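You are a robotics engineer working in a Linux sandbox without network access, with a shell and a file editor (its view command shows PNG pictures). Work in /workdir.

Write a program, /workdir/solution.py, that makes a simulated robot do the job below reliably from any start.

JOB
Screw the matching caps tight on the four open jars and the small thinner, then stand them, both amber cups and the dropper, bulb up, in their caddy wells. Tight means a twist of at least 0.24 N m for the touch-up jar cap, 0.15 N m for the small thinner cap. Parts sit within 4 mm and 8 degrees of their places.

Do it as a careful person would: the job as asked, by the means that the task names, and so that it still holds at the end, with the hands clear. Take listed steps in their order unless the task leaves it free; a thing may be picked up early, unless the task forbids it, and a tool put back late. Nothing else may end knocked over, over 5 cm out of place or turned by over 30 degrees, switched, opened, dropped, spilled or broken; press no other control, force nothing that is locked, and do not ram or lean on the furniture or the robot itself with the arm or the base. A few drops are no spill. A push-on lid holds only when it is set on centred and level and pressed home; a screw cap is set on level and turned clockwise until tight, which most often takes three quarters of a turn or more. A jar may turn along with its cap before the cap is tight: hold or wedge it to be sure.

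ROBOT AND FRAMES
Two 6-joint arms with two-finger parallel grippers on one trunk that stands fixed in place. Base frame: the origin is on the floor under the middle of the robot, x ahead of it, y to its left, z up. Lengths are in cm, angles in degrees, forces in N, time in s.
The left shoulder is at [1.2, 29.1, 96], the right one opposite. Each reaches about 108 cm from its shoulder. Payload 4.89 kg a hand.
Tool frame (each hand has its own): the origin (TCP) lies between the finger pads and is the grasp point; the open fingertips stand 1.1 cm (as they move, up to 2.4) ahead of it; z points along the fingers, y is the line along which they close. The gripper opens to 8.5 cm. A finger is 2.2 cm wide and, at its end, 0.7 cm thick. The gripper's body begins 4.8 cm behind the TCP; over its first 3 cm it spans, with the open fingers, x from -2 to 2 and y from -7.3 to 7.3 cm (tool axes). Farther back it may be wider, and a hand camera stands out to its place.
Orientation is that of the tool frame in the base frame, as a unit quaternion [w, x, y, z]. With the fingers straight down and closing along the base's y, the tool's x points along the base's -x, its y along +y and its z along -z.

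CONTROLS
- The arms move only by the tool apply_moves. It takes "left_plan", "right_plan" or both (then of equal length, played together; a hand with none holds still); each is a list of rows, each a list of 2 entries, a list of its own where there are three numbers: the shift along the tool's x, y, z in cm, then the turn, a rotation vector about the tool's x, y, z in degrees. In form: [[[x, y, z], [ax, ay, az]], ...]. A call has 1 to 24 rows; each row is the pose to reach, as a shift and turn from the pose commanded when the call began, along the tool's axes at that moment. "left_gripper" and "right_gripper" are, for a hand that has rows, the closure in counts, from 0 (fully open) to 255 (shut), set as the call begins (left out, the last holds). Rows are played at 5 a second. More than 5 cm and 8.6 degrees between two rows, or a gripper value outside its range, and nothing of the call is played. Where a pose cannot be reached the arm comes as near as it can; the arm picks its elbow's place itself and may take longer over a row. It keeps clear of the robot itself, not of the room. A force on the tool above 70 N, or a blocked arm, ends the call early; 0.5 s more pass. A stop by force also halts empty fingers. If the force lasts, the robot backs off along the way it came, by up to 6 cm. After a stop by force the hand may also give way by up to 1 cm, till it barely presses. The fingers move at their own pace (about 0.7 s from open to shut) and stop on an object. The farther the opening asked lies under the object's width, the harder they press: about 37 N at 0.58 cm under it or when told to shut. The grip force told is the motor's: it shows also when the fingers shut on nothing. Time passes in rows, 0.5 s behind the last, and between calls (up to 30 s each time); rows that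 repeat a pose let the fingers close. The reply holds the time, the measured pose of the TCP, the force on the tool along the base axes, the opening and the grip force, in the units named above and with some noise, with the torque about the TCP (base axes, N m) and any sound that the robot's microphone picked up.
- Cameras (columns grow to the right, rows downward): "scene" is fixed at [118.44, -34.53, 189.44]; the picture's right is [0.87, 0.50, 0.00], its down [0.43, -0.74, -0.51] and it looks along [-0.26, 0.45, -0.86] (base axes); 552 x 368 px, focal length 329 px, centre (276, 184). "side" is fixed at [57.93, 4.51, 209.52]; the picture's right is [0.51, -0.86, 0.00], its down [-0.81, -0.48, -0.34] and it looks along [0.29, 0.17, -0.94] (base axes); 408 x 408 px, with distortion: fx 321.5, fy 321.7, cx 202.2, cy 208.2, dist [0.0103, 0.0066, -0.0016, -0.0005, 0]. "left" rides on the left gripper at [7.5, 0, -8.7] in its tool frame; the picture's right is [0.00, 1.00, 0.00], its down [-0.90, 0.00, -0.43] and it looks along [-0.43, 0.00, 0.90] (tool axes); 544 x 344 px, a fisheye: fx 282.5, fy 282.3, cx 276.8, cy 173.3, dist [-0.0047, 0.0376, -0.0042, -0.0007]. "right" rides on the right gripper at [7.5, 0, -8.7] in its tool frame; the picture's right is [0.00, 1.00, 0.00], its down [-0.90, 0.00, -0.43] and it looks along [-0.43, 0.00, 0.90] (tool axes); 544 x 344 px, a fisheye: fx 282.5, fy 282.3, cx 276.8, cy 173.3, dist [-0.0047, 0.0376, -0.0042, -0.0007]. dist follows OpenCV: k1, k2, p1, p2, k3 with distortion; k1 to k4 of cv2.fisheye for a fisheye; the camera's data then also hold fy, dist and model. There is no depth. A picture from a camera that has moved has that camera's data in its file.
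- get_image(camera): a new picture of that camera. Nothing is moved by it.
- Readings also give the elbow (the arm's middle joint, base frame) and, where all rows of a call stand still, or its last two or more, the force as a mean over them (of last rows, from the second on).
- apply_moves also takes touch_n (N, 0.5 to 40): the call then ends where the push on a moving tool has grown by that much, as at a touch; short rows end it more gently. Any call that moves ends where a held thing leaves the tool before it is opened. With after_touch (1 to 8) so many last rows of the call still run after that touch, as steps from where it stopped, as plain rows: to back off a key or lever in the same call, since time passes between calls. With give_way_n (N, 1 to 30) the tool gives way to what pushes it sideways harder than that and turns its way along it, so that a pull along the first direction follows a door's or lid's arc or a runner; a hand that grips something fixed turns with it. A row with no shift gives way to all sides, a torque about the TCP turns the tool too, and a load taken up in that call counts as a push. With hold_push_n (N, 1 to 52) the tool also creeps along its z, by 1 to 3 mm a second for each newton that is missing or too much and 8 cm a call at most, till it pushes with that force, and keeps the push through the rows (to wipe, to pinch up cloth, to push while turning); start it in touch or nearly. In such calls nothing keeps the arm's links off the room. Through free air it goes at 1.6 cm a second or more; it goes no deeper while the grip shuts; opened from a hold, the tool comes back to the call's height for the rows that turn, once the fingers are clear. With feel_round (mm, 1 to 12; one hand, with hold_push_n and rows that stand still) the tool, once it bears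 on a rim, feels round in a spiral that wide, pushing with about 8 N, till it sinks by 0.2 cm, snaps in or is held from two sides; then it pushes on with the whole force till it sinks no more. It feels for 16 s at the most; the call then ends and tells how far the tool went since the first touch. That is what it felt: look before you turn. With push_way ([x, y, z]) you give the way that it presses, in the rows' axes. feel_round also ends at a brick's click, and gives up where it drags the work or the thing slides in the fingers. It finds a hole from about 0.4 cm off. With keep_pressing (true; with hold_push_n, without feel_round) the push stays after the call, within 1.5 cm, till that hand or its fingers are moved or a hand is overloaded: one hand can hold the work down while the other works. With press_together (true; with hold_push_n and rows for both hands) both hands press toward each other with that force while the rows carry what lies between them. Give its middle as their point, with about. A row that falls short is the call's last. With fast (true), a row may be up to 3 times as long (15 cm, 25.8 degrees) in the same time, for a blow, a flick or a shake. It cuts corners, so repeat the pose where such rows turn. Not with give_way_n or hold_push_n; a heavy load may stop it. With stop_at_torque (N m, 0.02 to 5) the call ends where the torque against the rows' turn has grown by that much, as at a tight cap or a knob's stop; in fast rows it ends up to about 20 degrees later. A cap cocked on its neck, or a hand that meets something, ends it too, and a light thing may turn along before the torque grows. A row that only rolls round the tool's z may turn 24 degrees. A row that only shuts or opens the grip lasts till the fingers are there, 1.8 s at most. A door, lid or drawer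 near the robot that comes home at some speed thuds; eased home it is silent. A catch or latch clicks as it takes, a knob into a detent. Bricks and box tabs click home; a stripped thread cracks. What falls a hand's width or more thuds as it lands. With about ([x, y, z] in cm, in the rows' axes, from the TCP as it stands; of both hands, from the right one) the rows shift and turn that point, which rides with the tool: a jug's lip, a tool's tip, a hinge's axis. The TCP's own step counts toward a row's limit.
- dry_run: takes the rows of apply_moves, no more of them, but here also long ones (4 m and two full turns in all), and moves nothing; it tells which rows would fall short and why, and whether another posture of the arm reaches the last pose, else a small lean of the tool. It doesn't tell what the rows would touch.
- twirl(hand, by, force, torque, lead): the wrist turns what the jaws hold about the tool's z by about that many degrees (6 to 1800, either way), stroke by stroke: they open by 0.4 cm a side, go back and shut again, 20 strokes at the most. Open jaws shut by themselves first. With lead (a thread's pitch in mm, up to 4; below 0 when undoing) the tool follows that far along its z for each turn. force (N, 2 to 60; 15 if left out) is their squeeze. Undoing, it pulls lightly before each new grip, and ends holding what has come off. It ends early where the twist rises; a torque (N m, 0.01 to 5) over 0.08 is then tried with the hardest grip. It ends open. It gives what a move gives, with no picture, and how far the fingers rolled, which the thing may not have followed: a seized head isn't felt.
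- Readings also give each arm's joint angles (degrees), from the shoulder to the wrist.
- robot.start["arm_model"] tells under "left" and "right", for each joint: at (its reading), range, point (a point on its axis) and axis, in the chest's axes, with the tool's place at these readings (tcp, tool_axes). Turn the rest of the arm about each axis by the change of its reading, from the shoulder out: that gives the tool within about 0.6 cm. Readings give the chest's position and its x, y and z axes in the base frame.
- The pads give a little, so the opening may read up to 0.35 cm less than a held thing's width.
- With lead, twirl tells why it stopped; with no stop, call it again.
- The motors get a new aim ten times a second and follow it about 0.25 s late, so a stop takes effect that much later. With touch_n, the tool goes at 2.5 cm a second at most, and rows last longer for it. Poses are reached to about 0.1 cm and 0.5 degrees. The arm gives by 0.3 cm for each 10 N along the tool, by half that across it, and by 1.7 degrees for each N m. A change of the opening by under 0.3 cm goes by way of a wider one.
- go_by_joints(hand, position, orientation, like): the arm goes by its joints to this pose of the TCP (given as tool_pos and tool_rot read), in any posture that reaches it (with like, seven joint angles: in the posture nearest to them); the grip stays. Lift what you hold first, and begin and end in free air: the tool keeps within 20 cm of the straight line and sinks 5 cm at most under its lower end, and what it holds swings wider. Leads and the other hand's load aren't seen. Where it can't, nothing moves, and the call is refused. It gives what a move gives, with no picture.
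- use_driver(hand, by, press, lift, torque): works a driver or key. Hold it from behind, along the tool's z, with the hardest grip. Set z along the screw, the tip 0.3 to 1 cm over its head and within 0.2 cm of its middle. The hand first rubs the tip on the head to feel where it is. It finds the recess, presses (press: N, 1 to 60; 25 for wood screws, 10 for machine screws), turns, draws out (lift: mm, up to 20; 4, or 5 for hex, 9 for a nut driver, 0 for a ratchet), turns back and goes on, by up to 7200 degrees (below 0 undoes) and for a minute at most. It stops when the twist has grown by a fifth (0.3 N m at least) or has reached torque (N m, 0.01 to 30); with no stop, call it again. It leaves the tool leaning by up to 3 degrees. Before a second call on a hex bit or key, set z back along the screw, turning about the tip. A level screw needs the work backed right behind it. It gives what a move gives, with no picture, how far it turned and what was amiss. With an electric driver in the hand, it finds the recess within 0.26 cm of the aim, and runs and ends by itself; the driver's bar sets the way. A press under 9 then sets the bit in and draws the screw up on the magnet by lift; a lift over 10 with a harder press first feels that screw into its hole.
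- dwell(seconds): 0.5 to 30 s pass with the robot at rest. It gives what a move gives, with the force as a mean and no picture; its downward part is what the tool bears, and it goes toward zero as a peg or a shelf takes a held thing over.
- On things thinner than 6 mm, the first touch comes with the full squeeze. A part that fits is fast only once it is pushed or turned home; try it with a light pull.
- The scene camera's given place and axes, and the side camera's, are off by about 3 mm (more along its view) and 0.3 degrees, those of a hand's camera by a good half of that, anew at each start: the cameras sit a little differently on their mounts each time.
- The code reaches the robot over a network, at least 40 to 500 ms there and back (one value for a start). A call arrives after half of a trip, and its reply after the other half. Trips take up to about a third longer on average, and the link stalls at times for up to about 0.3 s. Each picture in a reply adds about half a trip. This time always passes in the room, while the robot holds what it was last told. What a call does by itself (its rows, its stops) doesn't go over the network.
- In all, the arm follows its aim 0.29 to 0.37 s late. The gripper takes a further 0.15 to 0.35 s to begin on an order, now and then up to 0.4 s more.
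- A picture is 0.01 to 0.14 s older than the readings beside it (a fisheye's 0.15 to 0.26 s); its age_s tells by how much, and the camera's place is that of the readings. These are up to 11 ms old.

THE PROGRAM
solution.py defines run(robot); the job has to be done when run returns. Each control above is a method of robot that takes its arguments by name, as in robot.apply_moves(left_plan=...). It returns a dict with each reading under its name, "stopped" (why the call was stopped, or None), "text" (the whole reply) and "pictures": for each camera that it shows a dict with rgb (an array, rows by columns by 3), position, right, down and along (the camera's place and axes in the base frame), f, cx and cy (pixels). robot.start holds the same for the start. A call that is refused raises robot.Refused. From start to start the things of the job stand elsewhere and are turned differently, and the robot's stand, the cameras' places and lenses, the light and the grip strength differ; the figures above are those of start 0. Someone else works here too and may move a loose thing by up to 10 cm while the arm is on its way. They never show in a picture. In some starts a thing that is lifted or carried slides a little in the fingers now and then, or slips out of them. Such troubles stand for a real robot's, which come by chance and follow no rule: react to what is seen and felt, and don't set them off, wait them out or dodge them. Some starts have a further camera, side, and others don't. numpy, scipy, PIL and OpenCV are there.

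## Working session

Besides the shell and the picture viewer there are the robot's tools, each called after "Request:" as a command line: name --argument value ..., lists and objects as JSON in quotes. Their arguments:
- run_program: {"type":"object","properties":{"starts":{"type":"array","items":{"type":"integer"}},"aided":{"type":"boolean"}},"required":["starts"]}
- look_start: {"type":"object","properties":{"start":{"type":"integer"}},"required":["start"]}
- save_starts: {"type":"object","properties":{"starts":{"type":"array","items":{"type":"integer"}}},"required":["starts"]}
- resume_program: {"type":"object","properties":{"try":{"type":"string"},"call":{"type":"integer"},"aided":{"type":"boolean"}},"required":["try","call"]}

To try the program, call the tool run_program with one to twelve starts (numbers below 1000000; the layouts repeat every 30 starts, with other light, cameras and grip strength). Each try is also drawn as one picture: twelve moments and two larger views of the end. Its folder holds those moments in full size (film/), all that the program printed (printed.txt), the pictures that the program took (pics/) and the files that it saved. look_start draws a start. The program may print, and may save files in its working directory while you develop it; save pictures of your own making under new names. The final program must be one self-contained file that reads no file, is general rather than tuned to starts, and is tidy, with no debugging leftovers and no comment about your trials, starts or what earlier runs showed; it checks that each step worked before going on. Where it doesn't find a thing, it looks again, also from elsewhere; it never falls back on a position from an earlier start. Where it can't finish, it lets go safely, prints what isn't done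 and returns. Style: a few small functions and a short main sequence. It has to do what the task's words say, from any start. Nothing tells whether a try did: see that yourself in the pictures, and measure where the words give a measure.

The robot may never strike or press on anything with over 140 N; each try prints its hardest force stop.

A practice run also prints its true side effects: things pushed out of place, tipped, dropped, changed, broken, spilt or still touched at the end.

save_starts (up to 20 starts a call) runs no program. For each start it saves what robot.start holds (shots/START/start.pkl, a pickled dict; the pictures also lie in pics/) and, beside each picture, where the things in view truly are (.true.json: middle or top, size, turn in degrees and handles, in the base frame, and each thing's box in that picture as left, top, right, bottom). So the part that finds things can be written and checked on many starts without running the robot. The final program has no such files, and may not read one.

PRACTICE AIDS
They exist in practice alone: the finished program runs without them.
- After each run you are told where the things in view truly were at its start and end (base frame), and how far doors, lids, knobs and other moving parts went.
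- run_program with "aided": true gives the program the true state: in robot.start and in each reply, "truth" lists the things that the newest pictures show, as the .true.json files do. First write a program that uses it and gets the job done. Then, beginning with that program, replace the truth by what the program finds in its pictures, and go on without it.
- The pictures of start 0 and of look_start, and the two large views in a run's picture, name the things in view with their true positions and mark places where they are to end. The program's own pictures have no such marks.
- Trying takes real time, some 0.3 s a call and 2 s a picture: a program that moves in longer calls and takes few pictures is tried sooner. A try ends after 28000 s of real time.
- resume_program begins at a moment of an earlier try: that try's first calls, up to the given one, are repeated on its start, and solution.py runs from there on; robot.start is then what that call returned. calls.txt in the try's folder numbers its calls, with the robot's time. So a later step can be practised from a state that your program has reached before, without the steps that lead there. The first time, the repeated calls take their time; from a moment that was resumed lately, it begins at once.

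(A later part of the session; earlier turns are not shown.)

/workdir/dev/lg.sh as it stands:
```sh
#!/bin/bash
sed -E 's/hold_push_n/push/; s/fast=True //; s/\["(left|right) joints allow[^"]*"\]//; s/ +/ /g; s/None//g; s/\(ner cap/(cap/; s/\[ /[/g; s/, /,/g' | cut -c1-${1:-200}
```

View /workdir/pics/clut.png

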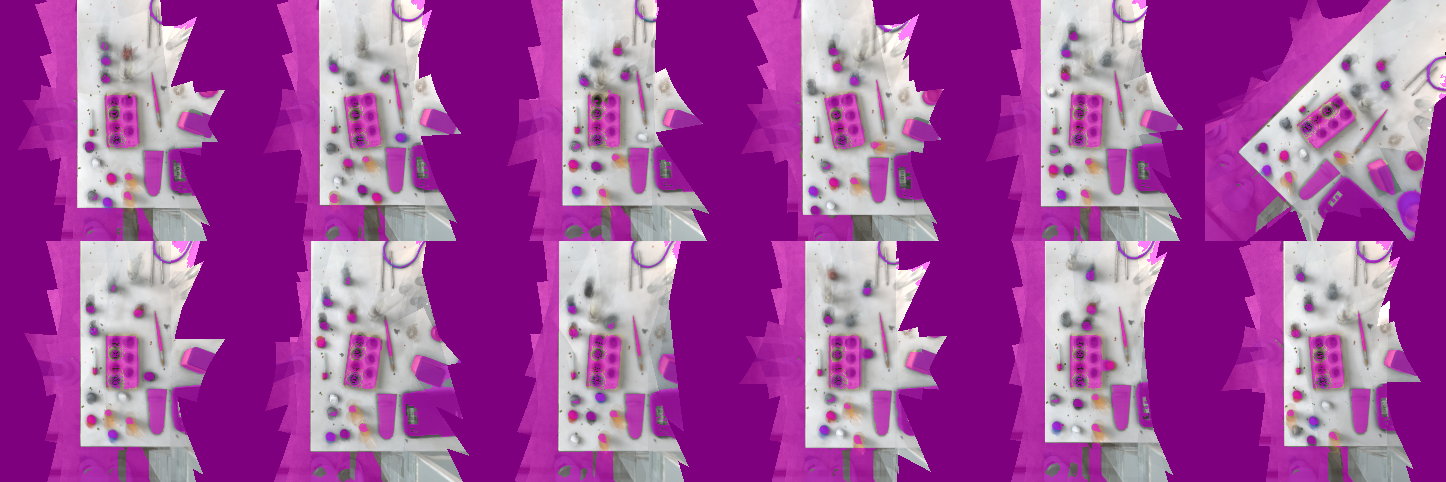

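```bash
cd /workdir && grep -l TORQUE runs/009_*/log.txt; sed -n '19,200p' runs/009_start7/log.txt | dev/lg.sh 210 | head -100
```

```text
runs/009_start10/log.txt
runs/009_start11/log.txt
runs/009_start12/log.txt
runs/009_start14/log.txt
runs/009_start15/log.txt
runs/009_start17/log.txt
runs/009_start5/log.txt
runs/009_start8/log.txt
CADDY [0.02 -0.07 0. 0.05] 86 {'left': array([-0. ,0.01,-0.11,-0.18,0.23,-0.01]),'right': array([0.16,-0.14,-0.43,-0.22,-0.03,0.07])}
t49.0 l n12 p[76.84 -13.44 87.61 30.74 0.14] F[-0.1,-0.5,0.9] M[0.01,0.02,0.02] w4.9 g0.0 [(jar cap [76.6 -13.4 74.8] -90.0 0)]
t50.6 l n2 p[76.42 -13.2 78.79 30.13 0.14] F[0.6,1.1,-0.1] M[0.0,0.03,0.01] w4.9 g0.0 [(jar cap [76.6 -13.4 74.8] -90.0 0)]
t52.4 l touch_n=4 n4 p[76.57 -13.5 77.06 30.6 -0.25] F[-0.1,-0.4,-0.2] M[-0.02,0.01,0.05] w4.9 g0.1 [(jar cap [76.6 -13.4 74.8] -90.0 0)]
t53.5 l n1 p[76.66 -13.37 76.9 30.49 -0.28] F[0.3,0.1,0.1] M[0.02,0.04,-0.01] w4.9 g0.1 [(jar cap [76.6 -13.4 74.8] -90.0 0)]
t55.8 l n1 p[76.66 -13.37 76.93 30.49 0.02] F[-0.1,-0.2,2.5] M[-0.04,-0.03,-0.03] w3.33 g37.4 [(jar cap [76.6 -13.4 74.9] -89.0 0)]
in hand [0.07 0. 1.23]
t59.7 l n15 p[81.1 16.87 89.93 156.1 0.27] F[-0.2,0.2,0.1] M[-0.05,0.0,-0.02] w3.33 g37.2 [(-up jar [81.0 16.8 76.4] -162.0 0) (jar cap [81.2 16.8 87.8] 36.0 0)]
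t61.4 l n2 p[80.61 16.46 82.35 156.1 -0.05] F[-1.2,-0.5,0.6] M[0.01,0.03,0.01] w3.33 g37.3 [(-up jar [81.0 16.8 76.4] -162.0 0) (jar cap [80.7 16.4 80.3] 36.0 1)]
t62.5 l n1 p[80.98 16.52 82.1 156.1 0.27] F[-0.4,0.3,0.0] M[-0.02,-0.01,-0.01] w3.33 g38.5 [(-up jar [81.0 16.8 76.4] -162.0 0) (jar cap [81.0 16.5 80.0] 36.0 0)]
t63.7 l n1 p[80.87 16.51 82.29 156.1 -0.56] F[0.1,-0.2,-0.4] M[-0.05,-0.02,0.02] w3.33 g37.5 [(-up jar [81.0 16.8 76.4] -162.0 0) (jar cap [81.0 16.5 80.2] 36.0 1)]
t65.4 l push=12 n4 p[80.86 16.53 81.76 156.1 -0.49] F[-1.0,0.0,13.3] M[0.19,0.03,0.03] w3.33 g37.5 [(-up jar [81.0 16.9 76.4] -162.0 0) (jar cap [80.9 16.5 79.7] 36.0 0)]
SINK 0.06992287116005969
LEVER [-0.08 1.45 0. ] true [0.06 0.29 -6.53]
t66.6 l n1 p[80.85 16.53 81.86 156.1 -0.27] F[0.3,0.7,0.1] M[-0.01,-0.03,-0.01] w3.33 g37.5 [(-up jar [81.1 16.8 76.4] -162.0 0) (jar cap [81.0 16.5 79.8] 36.0 1)]
t67.7 l n1 p[80.85 16.74 82.26 156.46 -0.07] F[0.1,-0.4,-0.5] M[0.01,0.0,0.0] w3.33 g37.8 [(-up jar [81.1 16.8 76.4] -162.0 0) (jar cap [80.9 16.7 80.2] 37.0 1)]
t69.4 l push=12 n4 p[80.94 16.75 81.78 156.46 -0.34] F[-2.0,0.6,12.9] M[0.19,0.02,-0.01] w3.33 g37.5 [(-up jar [81.1 16.9 76.4] -162.0 1) (jar cap [81.0 16.7 79.7] 37.0 0)]
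SINK 0.049922871160063664
LEVER [0.23 1.37 0. ] true [-0.01 0.08 -6.55]
t70.6 l n1 p[80.83 16.74 81.98 156.46 -0.09] F[0.0,-0.3,0.2] M[0.0,-0.02,0.04] w3.33 g37.5 [(-up jar [81.1 16.8 76.4] -162.0 0) (jar cap [80.9 16.7 79.9] 36.0 1)]
t71.7 l n1 p[81.01 17.01 82.12 155.99 0.16] F[0.0,0.1,-0.1] M[0.01,0.0,0.0] w3.33 g37.1 [(-up jar [81.1 16.8 76.4] -162.0 0) (jar cap [81.1 17.0 80.0] 36.0 0)]
t73.4 l push=12 n4 p[81.03 16.92 81.78 155.87 -0.25] F[-1.4,0.2,13.4] M[-0.14,0.03,-0.06] w3.33 g37.3 [(-up jar [81.1 16.8 76.4] -162.0 1) (jar cap [81.1 16.9 79.7] 36.0 1)]
SINK 0.049922871160063664
LEVER [0.02 -1.06 0. ] true [-0.1 -0.09 -6.55]
t74.6 l n1 p[80.92 16.95 81.88 155.99 0.16] F[-0.2,0.0,-0.1] M[-0.02,0.0,-0.01] w3.33 g37.4 [(-up jar [81.0 16.8 76.4] -162.0 0) (jar cap [81.0 16.9 79.8] 36.0 0)]
t75.7 l n1 p[81.06 16.8 82.27 156.35 -0.05] F[-0.5,-0.5,0.1] M[-0.02,0.03,0.01] w3.33 g37.2 [(-up jar [81.0 16.8 76.4] -162.0 0) (jar cap [81.1 16.8 80.2] 36.0 1)]
t77.4 l push=12 n4 p[81.11 16.78 81.8 156.35 0.14] F[-2.0,0.4,13.2] M[0.12,0.21,0.0] w3.33 g37.6 [(-up jar [81.0 16.8 76.4] -162.0 0) (jar cap [81.2 16.8 79.7] 36.0 0)]
SINK 0.029922871160067643
LEVER [-1.21 0.84 0. ] true [-0.17 0.04 -6.57]
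t78.6 l n1 p[81.1 16.8 81.84 156.35 -0.02] F[-0.2,-0.5,-0.5] M[-0.03,0.02,0.04] w3.33 g37.7 [(-up jar [81.0 16.8 76.4] -162.0 0) (jar cap [81.2 16.8 79.8] 36.0 1)]
t79.7 l n1 p[80.86 16.88 82.29 156.35 -0.02] F[0.6,0.5,1.0] M[0.0,-0.02,0.03] w3.33 g36.8 [(-up jar [81.0 16.8 76.4] -162.0 0) (jar cap [80.9 16.8 80.2] 36.0 1)]
t81.5 l push=12 n4 p[81.02 16.87 81.78 156.35 -0.58] F[0.0,-0.2,13.5] M[-0.07,-0.16,-0.03] w3.33 g37.9 [(-up jar [81.1 16.8 76.5] -162.0 2) (jar cap [81.1 16.8 79.7] 36.0 1)]
SINK 0.049922871160063664
LEVER [1.11 -0.44 0. ] true [-0.09 -0.04 -6.55]
t82.6 l n1 p[80.91 16.89 81.8 156.35 -0.02] F[-0.8,1.3,0.4] M[0.01,-0.01,0.03] w3.33 g37.7 [(-up jar [81.1 16.8 76.4] -162.0 0) (jar cap [81.0 16.8 79.7] 36.0 1)]
t83.7 l n1 p[81.14 16.73 82.27 156.35 -0.02] F[-0.2,-0.4,-0.3] M[0.02,0.01,0.01] w3.33 g37.5 [(-up jar [81.1 16.8 76.4] -162.0 0) (jar cap [81.2 16.7 80.2] 36.0 1)]
t84.9 l n1 p[81.25 16.87 82.18 155.76 -0.02] F[-0.4,-0.5,-0.1] M[0.01,-0.01,-0.03] w3.33 g37.1 [(-up jar [81.1 16.8 76.4] -162.0 0) (jar cap [81.3 16.8 80.1] 36.0 1)]
t86.6 l push=12 n4 p[81.26 16.86 81.76 155.76 0.2 ] F[-2.4,0.0,13.7] M[0.08,0.21,0.0] w3.33 g36.7 [(-up jar [81.1 16.8 76.4] -162.0 0) (jar cap [81.3 16.8 79.7] 36.0 1)]
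SINK 0.06992287116005969
LEVER [-1.08 0.61 0. ] true [-0.32 -0.03 -6.53]
t87.7 l n1 p[81.16 16.79 81.85 155.76 -0.04] F[0.6,-0.3,-1.0] M[0.0,-0.01,-0.02] w3.33 g37.2 [(-up jar [81.1 16.8 76.4] -162.0 0) (jar cap [81.2 16.8 79.8] 36.0 0)]
t88.9 l n1 p[81.05 16.99 82.28 156.35 -0.04] F[0.0,0.1,0.0] M[-0.03,0.0,0.03] w3.33 g37.6 [(-up jar [81.1 16.8 76.4] -162.0 0) (jar cap [81.1 17.0 80.2] 36.0 0)]
t90.6 l push=12 n4 p[81.05 16.96 81.77 156.23 -0.25] F[-3.9,-0.9,14.0] M[-0.15,0.12,-0.02] w3.33 g37.5 [(-up jar [81.1 16.8 76.4] -162.0 1) (jar cap [81.1 16.9 79.7] 36.0 1)]
SINK 0.05992287116006878
LEVER [-0.11 -0.85 0. ] true [-0.12 -0.13 -6.54]
t91.7 l n1 p[80.94 17.03 81.81 156.21 -0.06] F[1.3,0.3,0.1] M[-0.02,0.0,0.0] w3.33 g37.8 [(-up jar [81.0 16.8 76.4] -162.0 0) (jar cap [81.0 17.0 79.7] 36.0 0)]
t92.9 l n1 p[81.01 16.75 82.36 156.21 0.34] F[0.1,-0.4,0.1] M[-0.02,-0.01,0.02] w3.33 g36.7 [(-up jar [81.0 16.8 76.4] -162.0 0) (jar cap [81.1 16.7 80.3] 36.0 1)]
t94.6 l push=12 n4 p[81.06 16.74 81.77 156.35 0.27] F[-2.6,1.6,13.6] M[0.25,0.13,0.03] w3.33 g37.9 [(-up jar [81.1 16.8 76.4] -162.0 0) (jar cap [81.1 16.7 79.7] 36.0 1)]
SINK 0.05992287116006878
LEVER [-0.45 1.51 0. ] true [-0.12 0.08 -6.54]
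t95.7 l n1 p[80.98 16.74 81.82 156.35 0.09] F[0.3,0.7,2.5] M[0.04,-0.01,0.01] w3.33 g37.4 [(-up jar [81.0 16.8 76.4] -161.0 1) (jar cap [81.0 16.7 79.7] 36.0 1)]
t99.1 r n12 p[79.04 -1.61 87.46 -88.77 -45.08] F[0.8,-0.7,0.2] M[0.0,0.04,-0.04] w2.95 g0.0 [(dropper [78.5 3.2 74.5] -5.0 88)]
t100.8 r n2 p[78.5 -1.5 79.1 -88.66 -44.97] F[0.1,0.1,-0.5] M[-0.01,0.02,0.03] w2.95 g0.1 [(dropper [78.5 3.2 74.5] -5.0 88)]
t102.7 r touch_n=4 n5 p[78.62 -1.88 76.5 -88.84 -44.9 ] F[0.0,-1.2,0.3] M[-0.03,-0.01,0.03] w2.95 g0.0 []
t103.9 r n1 p[78.58 -1.7 76.69 -88.66 -44.97] F[0.1,0.2,-0.3] M[0.04,-0.01,0.02] w2.95 g0.0 [(dropper [78.5 3.2 74.5] -5.0 88)]
t105.6 r n1 p[78.58 -1.7 76.7 -88.66 -44.97] F[0.5,1.1,0.4] M[0.02,-0.02,0.02] w1.29 g37.6 [(dropper [78.5 3.2 74.6] -3.0 88)]
in hand [-0.21 0. 1.63]
t107.9 r n7 p[78.05 -1.43 90.25 -88.66 -44.97] F[0.2,-1.0,0.2] M[0.02,0.0,-0.02] w1.29 g37.7 [(dropper [78.0 3.4 88.1] -3.0 88)]
t111.2 r n10 p[89.99 -8.2 93.15 13.93 42.78] F[0.4,-0.7,0.1] M[0.0,-0.01,0.01] w1.29 g37.4 [(dropper [91.9 -7.7 88.2] 36.0 1)]
t113.2 r n3 p[89.52 -7.51 87.41 13.79 42.78] F[-0.4,-0.8,-0.1] M[-0.01,0.01,0.02] w1.29 g37.6 [(dropper [91.4 -7.0 82.4] 36.0 1)]
t114.3 r n1 p[89.53 -7.63 87.3 13.79 42.78] F[0.4,0.8,-0.5] M[-0.02,0.01,0.04] w1.29 g37.9 [(dropper [91.4 -7.1 82.3] 36.0 1)]
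t118.4 r touch_n=5 n15 p[89.66 -7.57 84.88 13.93 42.89] F[0.4,0.9,1.7] M[0.04,-0.02,0.0] w1.29 g38.0 stopped in row 15 (right hand): the force on the tool changed by as much as was asked; the [(dropper [91.5 -7
DROPPER short 0.5068790457125001
t119.9 r n3 p[89.65 -7.57 84.88 13.93 42.78] F[0.5,0.1,0.5] M[0.02,0.0,-0.02] w1.29 g38.2 [(dropper [91.5 -7.1 79.9] 36.0 1)]
t122.1 r n1 p[89.65 -7.58 84.88 13.93 42.78] F[0.7,-0.4,0.1] M[-0.01,-0.01,-0.01] w1.56 g0.1 [(dropper [91.8 -7.1 79.9] 36.0 4)]
t123.8 r n4 p[89.65 -7.57 84.88 13.93 42.78] F[-0.1,0.8,0.5] M[0.0,-0.04,0.01] w1.56 g0.2 [(dropper [91.8 -7.1 79.9] 36.0 4)]
t125.4 r n1 p[89.65 -7.57 84.88 13.93 42.78] F[-0.9,-0.4,-0.3] M[-0.04,0.0,-0.01] w3.48 g0.0 [(dropper [91.8 -7.1 79.9] 36.0 4)]
t127.1 r n4 p[89.65 -7.57 84.88 13.93 42.78] F[-0.7,-0.7,0.1] M[0.02,0.01,0.04] w3.48 g0.1 [(dropper [91.8 -7.1 79.9] 36.0 4)]
t128.7 r n3 p[85.19 -8.61 89.92 13.93 42.89] F[-0.5,-0.3,-0.5] M[0.03,0.01,-0.01] w3.48 g0.0 []
[{'name': 'paint dropper','centre': [91.8,-7.1,79.9],'size': [1.4,1.4,10.6],'yaw': 36.0,'tilt': 4,'foot_top_z': [74.5,85.3]}]
```

```bash
cd /workdir && sed -n '20,200p' runs/009_start5/log.txt | dev/lg.sh 190 | grep -v dropper | head -75
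```

```text
t43.0 l n12 p[72.62 -15.77 87.96 27.54 0.08] F[1.3,0.2,0.4] M[0.02,0.01,0.03] w4.92 g0.1 [(jar cap [72.4 -16.0 74.8] -99.0 0)]
t44.4 l n2 p[72.23 -15.95 79.08 27.54 0.08] F[-0.1,0.1,0.2] M[0.0,0.01,-0.02] w4.92 g0.0 [(jar cap [72.4 -16.0 74.8] -99.0 0)]
t46.1 l touch_n=4 n5 p[72.52 -15.88 76.69 27.54 0.11] F[0.0,-0.7,0.4] M[0.0,-0.03,0.0] w4.92 g0.1 [(jar cap [72.4 -16.0 74.8] -99.0 0)]
t47.0 l n1 p[72.37 -16.08 76.89 28.02 0.08] F[0.4,-0.3,0.9] M[0.03,0.04,0.05] w4.92 g0.1 [(jar cap [72.4 -16.0 74.8] -99.0 0)]
t48.5 l n1 p[72.37 -16.07 76.88 28.02 0.08] F[0.3,0.1,-0.2] M[0.0,-0.01,0.0] w3.36 g31.9 [(jar cap [72.5 -16.0 74.9] -99.0 0)]
in hand [-0.06 0. 1.18]
t52.5 l n16 p[80.6 14.01 89.64 153.76 -0.05] F[-0.8,-0.8,0.3] M[0.01,-0.01,0.01] w3.36 g31.9 [(-up jar [80.3 14.1 76.4] -98.0 0) (jar cap [80.5 14.0 87.6] 26.0 0)]
t53.8 l n2 p[79.91 14.02 82.28 154.35 0.27] F[-0.5,-0.1,-0.1] M[-0.03,0.0,0.01] w3.36 g31.4 [(-up jar [80.3 14.1 76.4] -98.0 0) (jar cap [79.8 14.1 80.2] 27.0 0)]
t54.8 l n1 p[80.06 14.01 82.13 154.35 -0.16] F[0.3,-0.4,-0.1] M[0.05,-0.01,0.03] w3.36 g31.6 [(-up jar [80.3 14.1 76.4] -98.0 0) (jar cap [80.0 14.0 80.1] 27.0 0)]
t56.3 l push=12 n4 p[80.15 14.03 81.76 154.35 -0.45] F[-3.1,0.8,13.9] M[0.11,0.03,0.03] w3.36 g31.7 [(-up jar [80.4 14.1 76.4] -98.0 1) (jar cap [80.1 14.0 79.7] 27.0 1)]
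SINK 0.019966061877042307
LEVER [0.47 0.6 0. ] true [0.19 0.05 -6.58]
t57.2 l n1 p[79.97 14.02 81.8 154.35 -0.05] F[-0.5,0.8,-0.3] M[0.02,-0.02,0.04] w3.36 g31.7 [(-up jar [80.4 14.1 76.4] -98.0 0) (jar cap [79.9 14.1 79.8] 27.0 0)]
t58.2 l n1 p[80.31 14.14 82.27 153.76 -0.05] F[0.2,-0.4,1.2] M[0.01,0.02,0.0] w3.36 g32.0 [(-up jar [80.4 14.1 76.4] -98.0 0) (jar cap [80.2 14.2 80.2] 26.0 0)]
t59.7 l push=12 n4 p[80.38 14.1 81.72 153.76 -0.7 ] F[0.3,0.7,12.3] M[-0.04,-0.13,0.03] w3.36 g32.1 [(-up jar [80.4 14.1 76.4] -98.0 1) (jar cap [80.3 14.1 79.7] 26.0 1)]
SINK 0.05996606187704856
LEVER [1.03 -0.51 0. ] true [-0.04 -0.02 -6.54]
t60.6 l n1 p[80.3 14.21 81.8 153.76 -0.05] F[-0.3,0.4,-0.7] M[0.01,0.02,0.0] w3.36 g31.5 [(-up jar [80.4 14.1 76.4] -98.0 0) (jar cap [80.2 14.2 79.8] 26.0 0)]
t61.6 l n1 p[80.58 13.97 82.16 154.35 -0.16] F[-0.4,0.4,-0.3] M[-0.01,-0.02,0.0] w3.36 g31.6 [(-up jar [80.4 14.1 76.4] -98.0 0) (jar cap [80.5 14.0 80.1] 27.0 0)]
t63.1 l push=12 n4 p[80.59 13.96 81.71 154.35 -0.15] F[-2.6,0.1,11.5] M[0.07,0.24,-0.01] w3.36 g32.3 [(-up jar [80.4 14.1 76.4] -98.0 0) (jar cap [80.5 14.0 79.7] 27.0 1)]
SINK 0.06996606187705368
LEVER [-1.39 0.55 0. ] true [-0.24 0.11 -6.53]
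t64.0 l n1 p[80.57 13.99 81.84 154.35 0.09] F[-0.2,-0.6,-0.5] M[-0.03,0.0,0.0] w3.36 g31.7 [(-up jar [80.4 14.1 76.4] -98.0 0) (jar cap [80.5 14.0 79.8] 27.0 1)]
t65.0 l n1 p[80.4 14.03 82.15 154.35 0.2 ] F[0.0,-0.3,0.3] M[0.02,-0.02,-0.03] w3.36 g31.6 [(-up jar [80.4 14.1 76.4] -98.0 0) (jar cap [80.3 14.1 80.1] 27.0 1)]
t66.5 l push=12 n4 p[80.48 14.03 81.76 154.35 -0.31] F[-0.6,0.5,12.6] M[0.05,-0.13,-0.02] w3.36 g31.0 [(-up jar [80.5 14.1 76.5] -98.0 2) (jar cap [80.4 14.1 79.7] 27.0 0)]
SINK 0.019966061877042307
LEVER [1.21 0.26 0. ] true [-0.14 0.04 -6.58]
t67.5 l n1 p[80.39 14.02 81.82 154.23 -0.16] F[-0.7,-0.1,0.0] M[0.03,0.0,-0.03] w3.36 g32.4 [(-up jar [80.4 14.1 76.4] -98.0 0) (jar cap [80.3 14.1 79.8] 27.0 1)]
t68.4 l n1 p[80.7 14.12 82.2 153.87 -0.05] F[0.1,-0.1,-0.8] M[-0.03,0.0,0.0] w3.36 g32.2 [(-up jar [80.4 14.1 76.4] -98.0 0) (jar cap [80.6 14.1 80.1] 27.0 1)]
t70.0 l push=12 n4 p[80.71 14.09 81.72 153.76 -0.08] F[-2.0,1.0,12.2] M[-0.02,0.2,-0.02] w3.36 g32.0 [(-up jar [80.4 14.1 76.4] -98.0 0) (jar cap [80.6 14.1 79.7] 26.0 1)]
SINK 0.05996606187704856
LEVER [-1.11 -0.42 0. ] true [-0.36 -0.01 -6.54]
t70.9 l n1 p[80.69 14. 81.76 153.76 0.1 ] F[0.1,0.1,0.7] M[-0.02,-0.01,-0.01] w3.36 g32.3 [(-up jar [80.4 14.1 76.4] -98.0 0) (jar cap [80.6 14.1 79.7] 26.0 1)]
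t71.8 l n1 p[80.53 14.07 82.17 154.35 -0.08] F[-0.5,0.3,0.4] M[0.0,0.02,-0.05] w3.36 g31.5 [(-up jar [80.4 14.1 76.4] -98.0 0) (jar cap [80.4 14.1 80.1] 27.0 1)]
t73.3 l push=12 n4 p[80.54 14.02 80.77 154.35 -0.05] F[-2.2,1.0,10.4] M[0.12,0.06,0.02] w3.36 g32.2 [(-up jar [80.5 14.1 76.4] -98.0 1) (jar cap [80.5 14.1 78.7] 27.0 1)]
SINK 1.0099660618770514
t77.4 l push=15 n15 p[80.69 13.99 80.49 -175.64 -0.34] F[0.1,-0.9,14.6] M[0.05,0.04,0.04] w3.36 g32.0 [(-up jar [80.6 14.0 76.4] -106.0 0) (jar cap [80.6 14.0 78.4] 57.0 0)]
HANG 6.489999999999995
t82.9 l n24 p[65.91 8.11 98.28 131.69 0.01] F[-0.8,0.3,-0.9] M[-0.01,-0.03,0.02] w3.36 g32.2 [(-up jar [65.8 8.2 94.2] -159.0 0) (jar cap [65.8 8.2 96.2] 4.0 0)]
t83.9 l n1 p[65.97 8.03 98.49 131.59 0.01] F[0.1,-0.1,-0.6] M[0.01,0.01,0.0] w3.36 g31.5 [(-up jar [65.9 8.1 94.4] -159.0 0) (jar cap [65.9 8.1 96.4] 4.0 0)]
t86.4 r n8 p[60.35 1.28 95.17 49.8 79.88] F[0.3,-0.3,0.1] M[-0.02,-0.01,-0.01] w6.54 g0.0 []
t88.2 r n4 p[65.29 7.4 93.82 50.01 80.05] F[0.3,0.0,0.7] M[-0.01,-0.02,-0.01] w6.54 g0.1 [(-up jar [65.9 8.1 94.4] -159.0 0) (jar cap [65.9 8.1 96.5] 4.0 0)]
t89.7 r n1 p[65.28 7.39 93.83 49.83 80.12] F[0.0,-0.3,-0.6] M[-0.01,-0.03,0.01] w3.24 g32.2 [(-up jar [65.9 8.1 94.4] -159.0 0) (jar cap [65.9 8.1 96.5] 4.0 0)]
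t93.2 l stop_at_torque=0.08 n24 p[66.01 8.03 98.43 25.77 -0.45] F[0.2,0.7,0.5] M[0.07,0.03,-0.06] w3.36 g31.9 stopped in row 15 (left hand): the torque grew by the amount asked; the commande
t94.6 l n3 p[66. 8.03 98.42 25.88 -0.36] F[-0.3,-0.3,-0.5] M[0.06,-0.04,-0.1] w3.36 g31.6 [(-up jar [66.1 8.1 94.4] -162.0 0) (jar cap [66.1 8.1 96.4] -101.0 0)]
t95.7 l n2 p[66.01 8.03 98.43 22.15 -0.47] F[0.2,0.8,0.3] M[-0.01,-0.02,0.15] w3.36 g31.8 [(-up jar [66.1 8.1 94.4] -163.0 0) (jar cap [66.1 8.1 96.4] -105.0 0)]
TORQUE 0.16999999999999998
t96.8 l n2 p[66.03 8.04 98.41 18.06 -0.45] F[-0.1,-0.4,-0.2] M[0.01,-0.02,0.2] w3.36 g31.3 [(-up jar [66.1 8.1 94.4] -163.0 0) (jar cap [66.1 8.1 96.4] -109.0 0)]
TORQUE 0.195
t98.0 l n2 p[66.04 8.05 98.42 14.25 -0.34] F[-1.0,0.2,-0.5] M[0.0,0.01,0.25] w3.36 g31.8 [(-up jar [66.1 8.1 94.4] -165.0 0) (jar cap [66.1 8.1 96.4] -113.0 0)]
TORQUE 0.235
t99.1 l n2 p[66.03 8.05 98.41 9.98 -0.46] F[-0.3,0.9,-0.5] M[-0.02,0.04,0.33] w3.36 g32.0 [(-up jar [66.1 8.1 94.4] -166.0 0) (jar cap [66.1 8.1 96.4] -117.0 0)]
TORQUE 0.315
t100.2 l n2 p[65.98 8.02 98.43 5.96 -0.34] F[1.1,0.7,-1.7] M[-0.01,-0.03,0.35] w3.36 g31.6 [(-up jar [66.0 8.0 94.5] -167.0 0) (jar cap [66.1 8.0 96.4] -121.0 0)]
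TORQUE 0.375
t101.3 l n2 p[66. 8.03 98.4 2.06 -0.46] F[0.6,-0.3,-0.5] M[0.04,0.01,0.4] w3.36 g32.1 [(-up jar [66.1 8.0 94.4] -167.0 0) (jar cap [66.1 8.0 96.4] -125.0 0)]
TORQUE 0.395
t102.5 l n2 p[66.01 8.04 98.4 -2.06 -0.46] F[0.4,0.1,-0.8] M[0.04,0.04,0.42] w3.36 g31.8 [(-up jar [66.1 8.0 94.4] -167.0 0) (jar cap [66.1 8.0 96.3] -129.0 0)]
TORQUE 0.43
t104.0 r n1 p[65.45 7.35 93.81 49.75 80.15] F[-0.3,1.0,-0.3] M[0.02,0.01,-0.02] w6.49 g0.2 [(-up jar [66.1 8.0 94.5] -168.0 0) (jar cap [66.1 8.0 96.4] -130.0 0)]
t105.5 r n4 p[60.24 1.3 95.12 49.65 80.05] F[-0.1,-0.6,-0.2] M[0.01,-0.02,-0.01] w6.49 g0.0 []
t107.9 r n8 p[49.83 -36.38 101.95 0.23 0.11] F[-1.1,0.2,0.2] M[0.02,0.0,-0.01] w6.49 g0.1 []
t110.2 l n8 p[75.54 0.99 89.86 48.77 0.05] F[0.4,-0.2,-0.4] M[-0.04,0.03,0.01] w3.36 g32.0 [(-up jar [75.6 1.0 85.9] -116.0 0) (jar cap [75.6 1.0 87.8] -79.0 0)]
t111.5 l n2 p[75.9 1.23 83.37 49.29 -0.25] F[0.2,0.2,-0.6] M[-0.01,-0.02,0.03] w3.36 g31.4 [(-up jar [76.0 1.3 79.4] -116.0 0) (jar cap [76.0 1.3 81.3] -78.0 0)]
t112.5 l n1 p[75.99 1.29 83.23 48.77 -0.11] F[-0.4,0.3,-1.5] M[0.05,-0.01,-0.03] w3.36 g31.8 [(-up jar [76.0 1.4 79.3] -116.0 0) (jar cap [76.0 1.4 81.2] -79.0 0)]
t114.4 l push=8 n6 p[75.98 1.26 82.8 48.93 0.2 ] F[-3.0,1.2,7.9] M[0.06,0.05,0.04] w3.36 g31.9 [(-up jar [76.0 1.3 78.8] -116.0 0) (jar cap [76.0 1.3 80.7] -78.0 0)]
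WELL SINK 0.09000000000000341 true [-0.38 -0.34 0.09]
LEVER [1.79 -0.3 0. ]
t115.3 l n1 p[75.82 1.31 83.19 48.77 0.09] F[-0.1,-0.5,-1.2] M[0.04,0.03,-0.02] w3.36 g31.7 [(-up jar [75.9 1.4 79.2] -116.0 0) (jar cap [75.9 1.4 81.1] -78.0 0)]
t116.3 l n1 p[75.83 1.3 83.27 49.29 -0.14] F[0.0,-1.0,-1.1] M[-0.01,0.0,-0.04] w3.36 g31.5 [(-up jar [75.9 1.4 79.3] -116.0 0) (jar cap [75.9 1.4 81.2] -78.0 0)]
t118.2 l push=8 n6 p[75.83 1.29 82.79 49.44 0.06] F[-1.6,0.3,8.9] M[0.15,0.09,0.03] w3.36 g32.2 [(-up jar [75.9 1.4 78.8] -116.0 0) (jar cap [75.9 1.4 80.7] -78.0 0)]
WELL SINK 0.09999999999999432 true [-0.25 -0.34 0.1 ]
LEVER [0.1 1.43 0. ]
t119.1 l n1 p[75.81 1.31 83.27 48.93 -0.41] F[0.0,0.1,-1.5] M[0.0,0.01,0.0] w3.36 g31.8 [(-up jar [75.8 1.4 79.3] -116.0 0) (jar cap [75.9 1.4 81.2] -78.0 0)]
t120.0 l n1 p[75.81 1.14 83.26 48.93 0.1 ] F[-0.1,0.4,-1.1] M[-0.01,-0.02,0.04] w3.36 g31.8 [(-up jar [75.9 1.2 79.3] -116.0 0) (jar cap [75.9 1.2 81.2] -78.0 0)]
```

```bash
cd /workdir && grep -A8 'RESULT' runs/011_start5/log.txt | dev/lg.sh 190 | sed -n '1,45p'
```

```text
RESULT H off [-0.2 -0.04] n 6 sunk 0.71 t 15.0 moved [0.1 -0.1] [0,0]
t29.8 l n1 p[80.35 13.98 83.11 91.95 0.16] F[0.3,-0.1,-0.5] M[0.01,-0.02,0.01] w3.35 g31.8 [(-up jar [80.4 14.0 76.4] -98.0 0) (jar cap [80.3 14.0 81.1] -16.0 0)]
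t32.1 l n8 p[79.59 15.13 83.1 140.61 -15.38] F[-0.8,-0.1,0.0] M[0.02,-0.04,0.0] w3.35 g32.3 [(-up jar [80.4 14.0 76.4] -98.0 0) (jar cap [80.0 14.8 81.1] 34.0 16)]
t33.2 l n1 p[79.52 15.06 82.26 140.76 -14.86] F[-0.3,0.6,-0.1] M[0.0,0.0,-0.01] w3.35 g31.9 [(-up jar [80.4 14.0 76.4] -98.0 0) (jar cap [79.9 14.7 80.3] 34.0 15)]
t34.1 l n1 p[79.55 15.05 81.71 140.65 -14.86] F[0.4,-0.2,-0.3] M[0.02,-0.06,-0.02] w3.35 g32.3 [(-up jar [80.4 14.0 76.4] -98.0 0) (jar cap [79.9 14.7 79.7] 34.0 15)]
t35.7 l n4 p[80.21 14.55 81.69 141.21 -15.27] F[-0.3,-0.3,-0.1] M[-0.02,-0.03,0.02] w3.35 g32.7 [(-up jar [80.8 13.9 76.4] -95.0 0) (jar cap [80.6 14.2 79.7] 34.0 16)]
t37.6 l n6 p[80.84 13.9 81.75 140.48 0.01] F[-0.8,0.0,3.7] M[-0.04,0.03,-0.01] w3.35 g31.9 [(-up jar [80.9 13.8 76.4] -95.0 1) (jar cap [80.8 13.9 79.7] 33.0 0)]
t39.0 l touch_n=3 n4 p[80.88 13.89 81.71 140.48 0.18] F[-0.3,-0.4,1.2] M[0.01,0.02,-0.04] w3.35 g31.8 stopped in row 4 (left hand): the force on the tool changed by as much as was asked; the
RESULT T15 off [0.2 0.21] n 1 sunk 0.08 t 9.2 moved [0.5 -0.1] [0,0]
t39.9 l n1 p[80.78 14.02 83.02 140.48 0.18] F[-1.3,0.8,-0.3] M[0.02,-0.01,-0.01] w3.35 g31.4 [(-up jar [80.9 13.9 76.4] -95.0 0) (jar cap [80.8 14.0 81.0] 33.0 0)]
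t40.9 l n1 p[81.05 13.89 82.38 144.36 -0.15] F[0.0,-0.7,-0.8] M[-0.01,0.02,-0.01] w3.35 g32.1 [(-up jar [80.9 13.9 76.4] -95.0 0) (jar cap [81.0 13.9 80.3] 37.0 1)]
t42.8 l n6 p[80.99 14.01 81.74 139.5 -0.16] F[-0.6,-0.7,4.8] M[-0.03,0.1,0.0] w3.35 g31.6 [(-up jar [80.9 13.9 76.4] -95.0 0) (jar cap [81.0 14.0 79.7] 32.0 1)]
HOP 1 aim [0.05 0.09] at [0.09 0.09] sunk 0.05 F 4.8 lever [-1.72 -0.18]
t44.7 l n6 p[80.71 13.94 81.75 134.31 -0.23] F[0.5,-1.1,5.6] M[-0.07,-0.07,0.01] w3.35 g31.3 [(-up jar [80.9 13.9 76.4] -95.0 0) (jar cap [80.7 13.9 79.7] 27.0 0)]
HOP 2 aim [-0.1 0.07] at [-0.17 0.04] sunk 0.04 F 5.6 lever [0.97 -0.68]
t46.8 l n6 p[80.88 13.78 81.46 129.07 0.46] F[-0.7,0.5,-0.1] M[0.01,0.0,-0.01] w3.35 g31.8 [(-up jar [80.9 13.9 76.4] -96.0 0) (jar cap [80.9 13.8 79.4] 22.0 0)]
t48.1 l n3 p[80.9 13.92 81.27 129.07 0.46] F[-0.4,-0.7,-0.8] M[0.02,0.0,0.01] w3.35 g31.7 [(-up jar [80.9 13.9 76.4] -96.0 0) (jar cap [80.9 13.9 79.2] 22.0 0)]
RESULT H off [0.05 0.09] n 3 sunk 0.52 t 8.2 moved [0. 0.] [0,0]
t49.0 l n1 p[80.89 13.95 82.98 129.07 -0.05] F[-0.6,0.3,0.3] M[-0.01,-0.01,-0.02] w3.35 g31.3 [(-up jar [80.9 13.9 76.4] -96.0 0) (jar cap [80.9 13.9 80.9] 22.0 0)]
t50.7 l n5 p[79.98 15.3 83.15 126.39 -22.12] F[0.0,0.3,1.0] M[0.03,0.01,0.02] w3.35 g31.5 [(-up jar [80.9 13.9 76.4] -96.0 0) (jar cap [80.4 14.7 81.2] 20.0 22)]
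t51.6 l n1 p[80.1 15.39 82.35 126.31 -22.07] F[-0.2,0.0,-0.7] M[0.05,0.02,0.01] w3.35 g32.6 [(-up jar [80.9 13.9 76.4] -96.0 0) (jar cap [80.5 14.8 80.4] 20.0 22)]
t52.6 l n1 p[79.93 15.41 81.8 126.26 -22.08] F[-0.3,0.0,0.2] M[0.02,0.02,0.01] w3.35 g32.2 [(-up jar [80.9 13.9 76.4] -96.0 0) (jar cap [80.4 14.8 79.9] 20.0 22)]
t54.1 l n4 p[80.52 14.66 81.68 126.29 -22.12] F[-0.8,-0.2,2.1] M[0.0,0.01,-0.03] w3.35 g32.0 [(-up jar [81.1 13.6 76.4] -94.0 1) (jar cap [81.0 14.0 79.8] 20.0 22)]
t56.0 l n6 p[81.31 13.68 81.77 126.25 -0.05] F[0.8,-0.1,5.0] M[-0.03,-0.08,0.0] w3.35 g31.6 [(-up jar [81.3 13.7 76.5] -94.0 3) (jar cap [81.3 13.7 79.7] 19.0 0)]
t57.7 l touch_n=3 n4 p[81.28 13.78 81.69 126.26 -0.15] F[0.6,1.0,0.3] M[-0.01,0.01,0.03] w3.35 g32.1 stopped in row 4 (left hand): the force on the tool changed by as much as was asked; the 
RESULT T22 off [0.13 0.1 ] n 1 sunk 0.1 t 8.7 moved [0.3 -0.1] [0,0]
t58.6 l n1 p[81.18 13.69 83.09 126.26 0.36] F[0.1,1.2,-0.4] M[-0.01,-0.01,-0.02] w3.35 g31.6 [(-up jar [81.2 13.8 76.4] -93.0 0) (jar cap [81.2 13.7 81.0] 19.0 0)]
t60.0 l n3 p[81.31 13.88 82.25 141.1 0.11] F[0.0,0.8,0.3] M[-0.01,0.02,-0.01] w3.35 g31.6 [(-up jar [81.2 13.8 76.4] -93.0 0) (jar cap [81.3 13.9 80.2] 34.0 0)]
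t61.9 l n6 p[81.37 13.8 81.76 136.31 -0. ] F[-0.5,0.5,2.8] M[-0.01,0.03,0.0] w3.35 g32.0 [(-up jar [81.2 13.8 76.4] -93.0 0) (jar cap [81.4 13.8 79.7] 29.0 0)]
HOP 1 aim [0.11 0.01] at [0.17 -0. ] sunk 0.03 F 2.8 lever [-0.56 -0.87]
t63.8 l n6 p[81.33 13.77 81.75 131.48 0.06] F[-1.0,0.3,5.0] M[-0.02,0.07,-0.02] w3.35 g31.4 [(-up jar [81.2 13.8 76.4] -93.0 0) (jar cap [81.3 13.8 79.7] 24.0 0)]
HOP 2 aim [0.07 -0.06] at [0.13 -0.04] sunk 0.04 F 5.0 lever [-0.82 -0.57]
t65.8 l n6 p[81.12 13.77 81.44 126.25 0. ] F[0.0,-0.3,0.3] M[-0.01,0.01,-0.01] w3.35 g31.8 [(-up jar [81.2 13.8 76.4] -93.0 0) (jar cap [81.1 13.8 79.4] 19.0 0)]
t67.1 l n3 p[81.2 13.7 81.21 126.25 -0.05] F[0.1,-0.3,-0.7] M[0.02,-0.03,0.02] w3.35 g31.8 [(-up jar [81.2 13.8 76.4] -93.0 0) (jar cap [81.2 13.7 79.2] 19.0 0)]
RESULT H off [0.11 0.01] n 3 sunk 0.58 t 8.5 moved [0. 0.] [0,0]
t68.0 l n1 p[81.11 13.64 83.09 126.25 -0.05] F[0.8,0.0,-0.9] M[0.03,0.03,0.01] w3.35 g31.6 [(-up jar [81.2 13.8 76.4] -93.0 0) (jar cap [81.1 13.6 81.0] 19.0 0)]
t69.6 l n4 p[80. 14.51 83.07 147.57 -14.92] F[-0.3,0.1,-0.2] M[0.03,0.01,0.0] w3.35 g32.4 [(-up jar [81.2 13.8 76.4] -93.0 0) (jar cap [80.4 14.2 81.1] 41.0 15)]
t70.5 l n1 p[80.08 14.57 82.23 147.57 -14.92] F[0.4,0.2,-0.1] M[-0.01,-0.01,-0.01] w3.35 g32.0 [(-up jar [81.2 13.8 76.4] -93.0 0) (jar cap [80.5 14.3 80.2] 41.0 15)]
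t71.4 l n1 p[80.06 14.43 81.73 147.51 -15.25] F[-0.7,-0.5,-0.6] M[0.0,0.0,0.03] w3.35 g31.6 [(-up jar [81.2 13.8 76.4] -93.0 0) (jar cap [80.5 14.1 79.7] 41.0 15)]
t73.0 l n4 p[80.77 13.95 81.63 148.04 -14.81] F[-0.5,-0.3,-0.1] M[-0.02,0.01,0.02] w3.35 g31.8 [(-up jar [81.4 13.6 76.4] -95.0 0) (jar cap [81.2 13.7 79.6] 41.0 15)]
t75.0 l n6 p[81.42 13.54 81.58 147.73 -0.25] F[0.6,0.3,0.1] M[0.0,0.05,-0.02] w3.35 g32.2 [(-up jar [81.4 13.6 76.4] -95.0 0) (jar cap [81.4 13.5 79.5] 40.0 0)]
t76.3 l touch_n=3 n3 p[81.58 13.56 81.17 147.73 -0.25] F[0.7,0.3,0.1] M[-0.01,0.01,-0.01] w3.35 g32.1 [(-up jar [81.5 13.6 76.4] -95.0 0) (jar cap [81.6 13.5 79.1] 40.0 0)]
RESULT T15 off [-0.02 -0.07] n 1 sunk 0.62 t 8.3 moved [0.3 -0.2] [0,0]
t77.3 l n1 p[81.54 13.57 83.04 147.73 0.28] F[0.1,-0.1,-0.3] M[0.05,0.01,-0.02] w3.35 g31.8 [(-up jar [81.5 13.6 76.4] -95.0 0) (jar cap [81.5 13.6 81.0] 40.0 0)]
t78.4 l n2 p[81.54 13.52 82.24 137.08 -0.26] F[0.4,-0.6,-0.6] M[0.01,-0.02,0.01] w3.35 g31.9 [(-up jar [81.5 13.6 76.4] -95.0 0) (jar cap [81.6 13.5 80.2] 30.0 0)]
```

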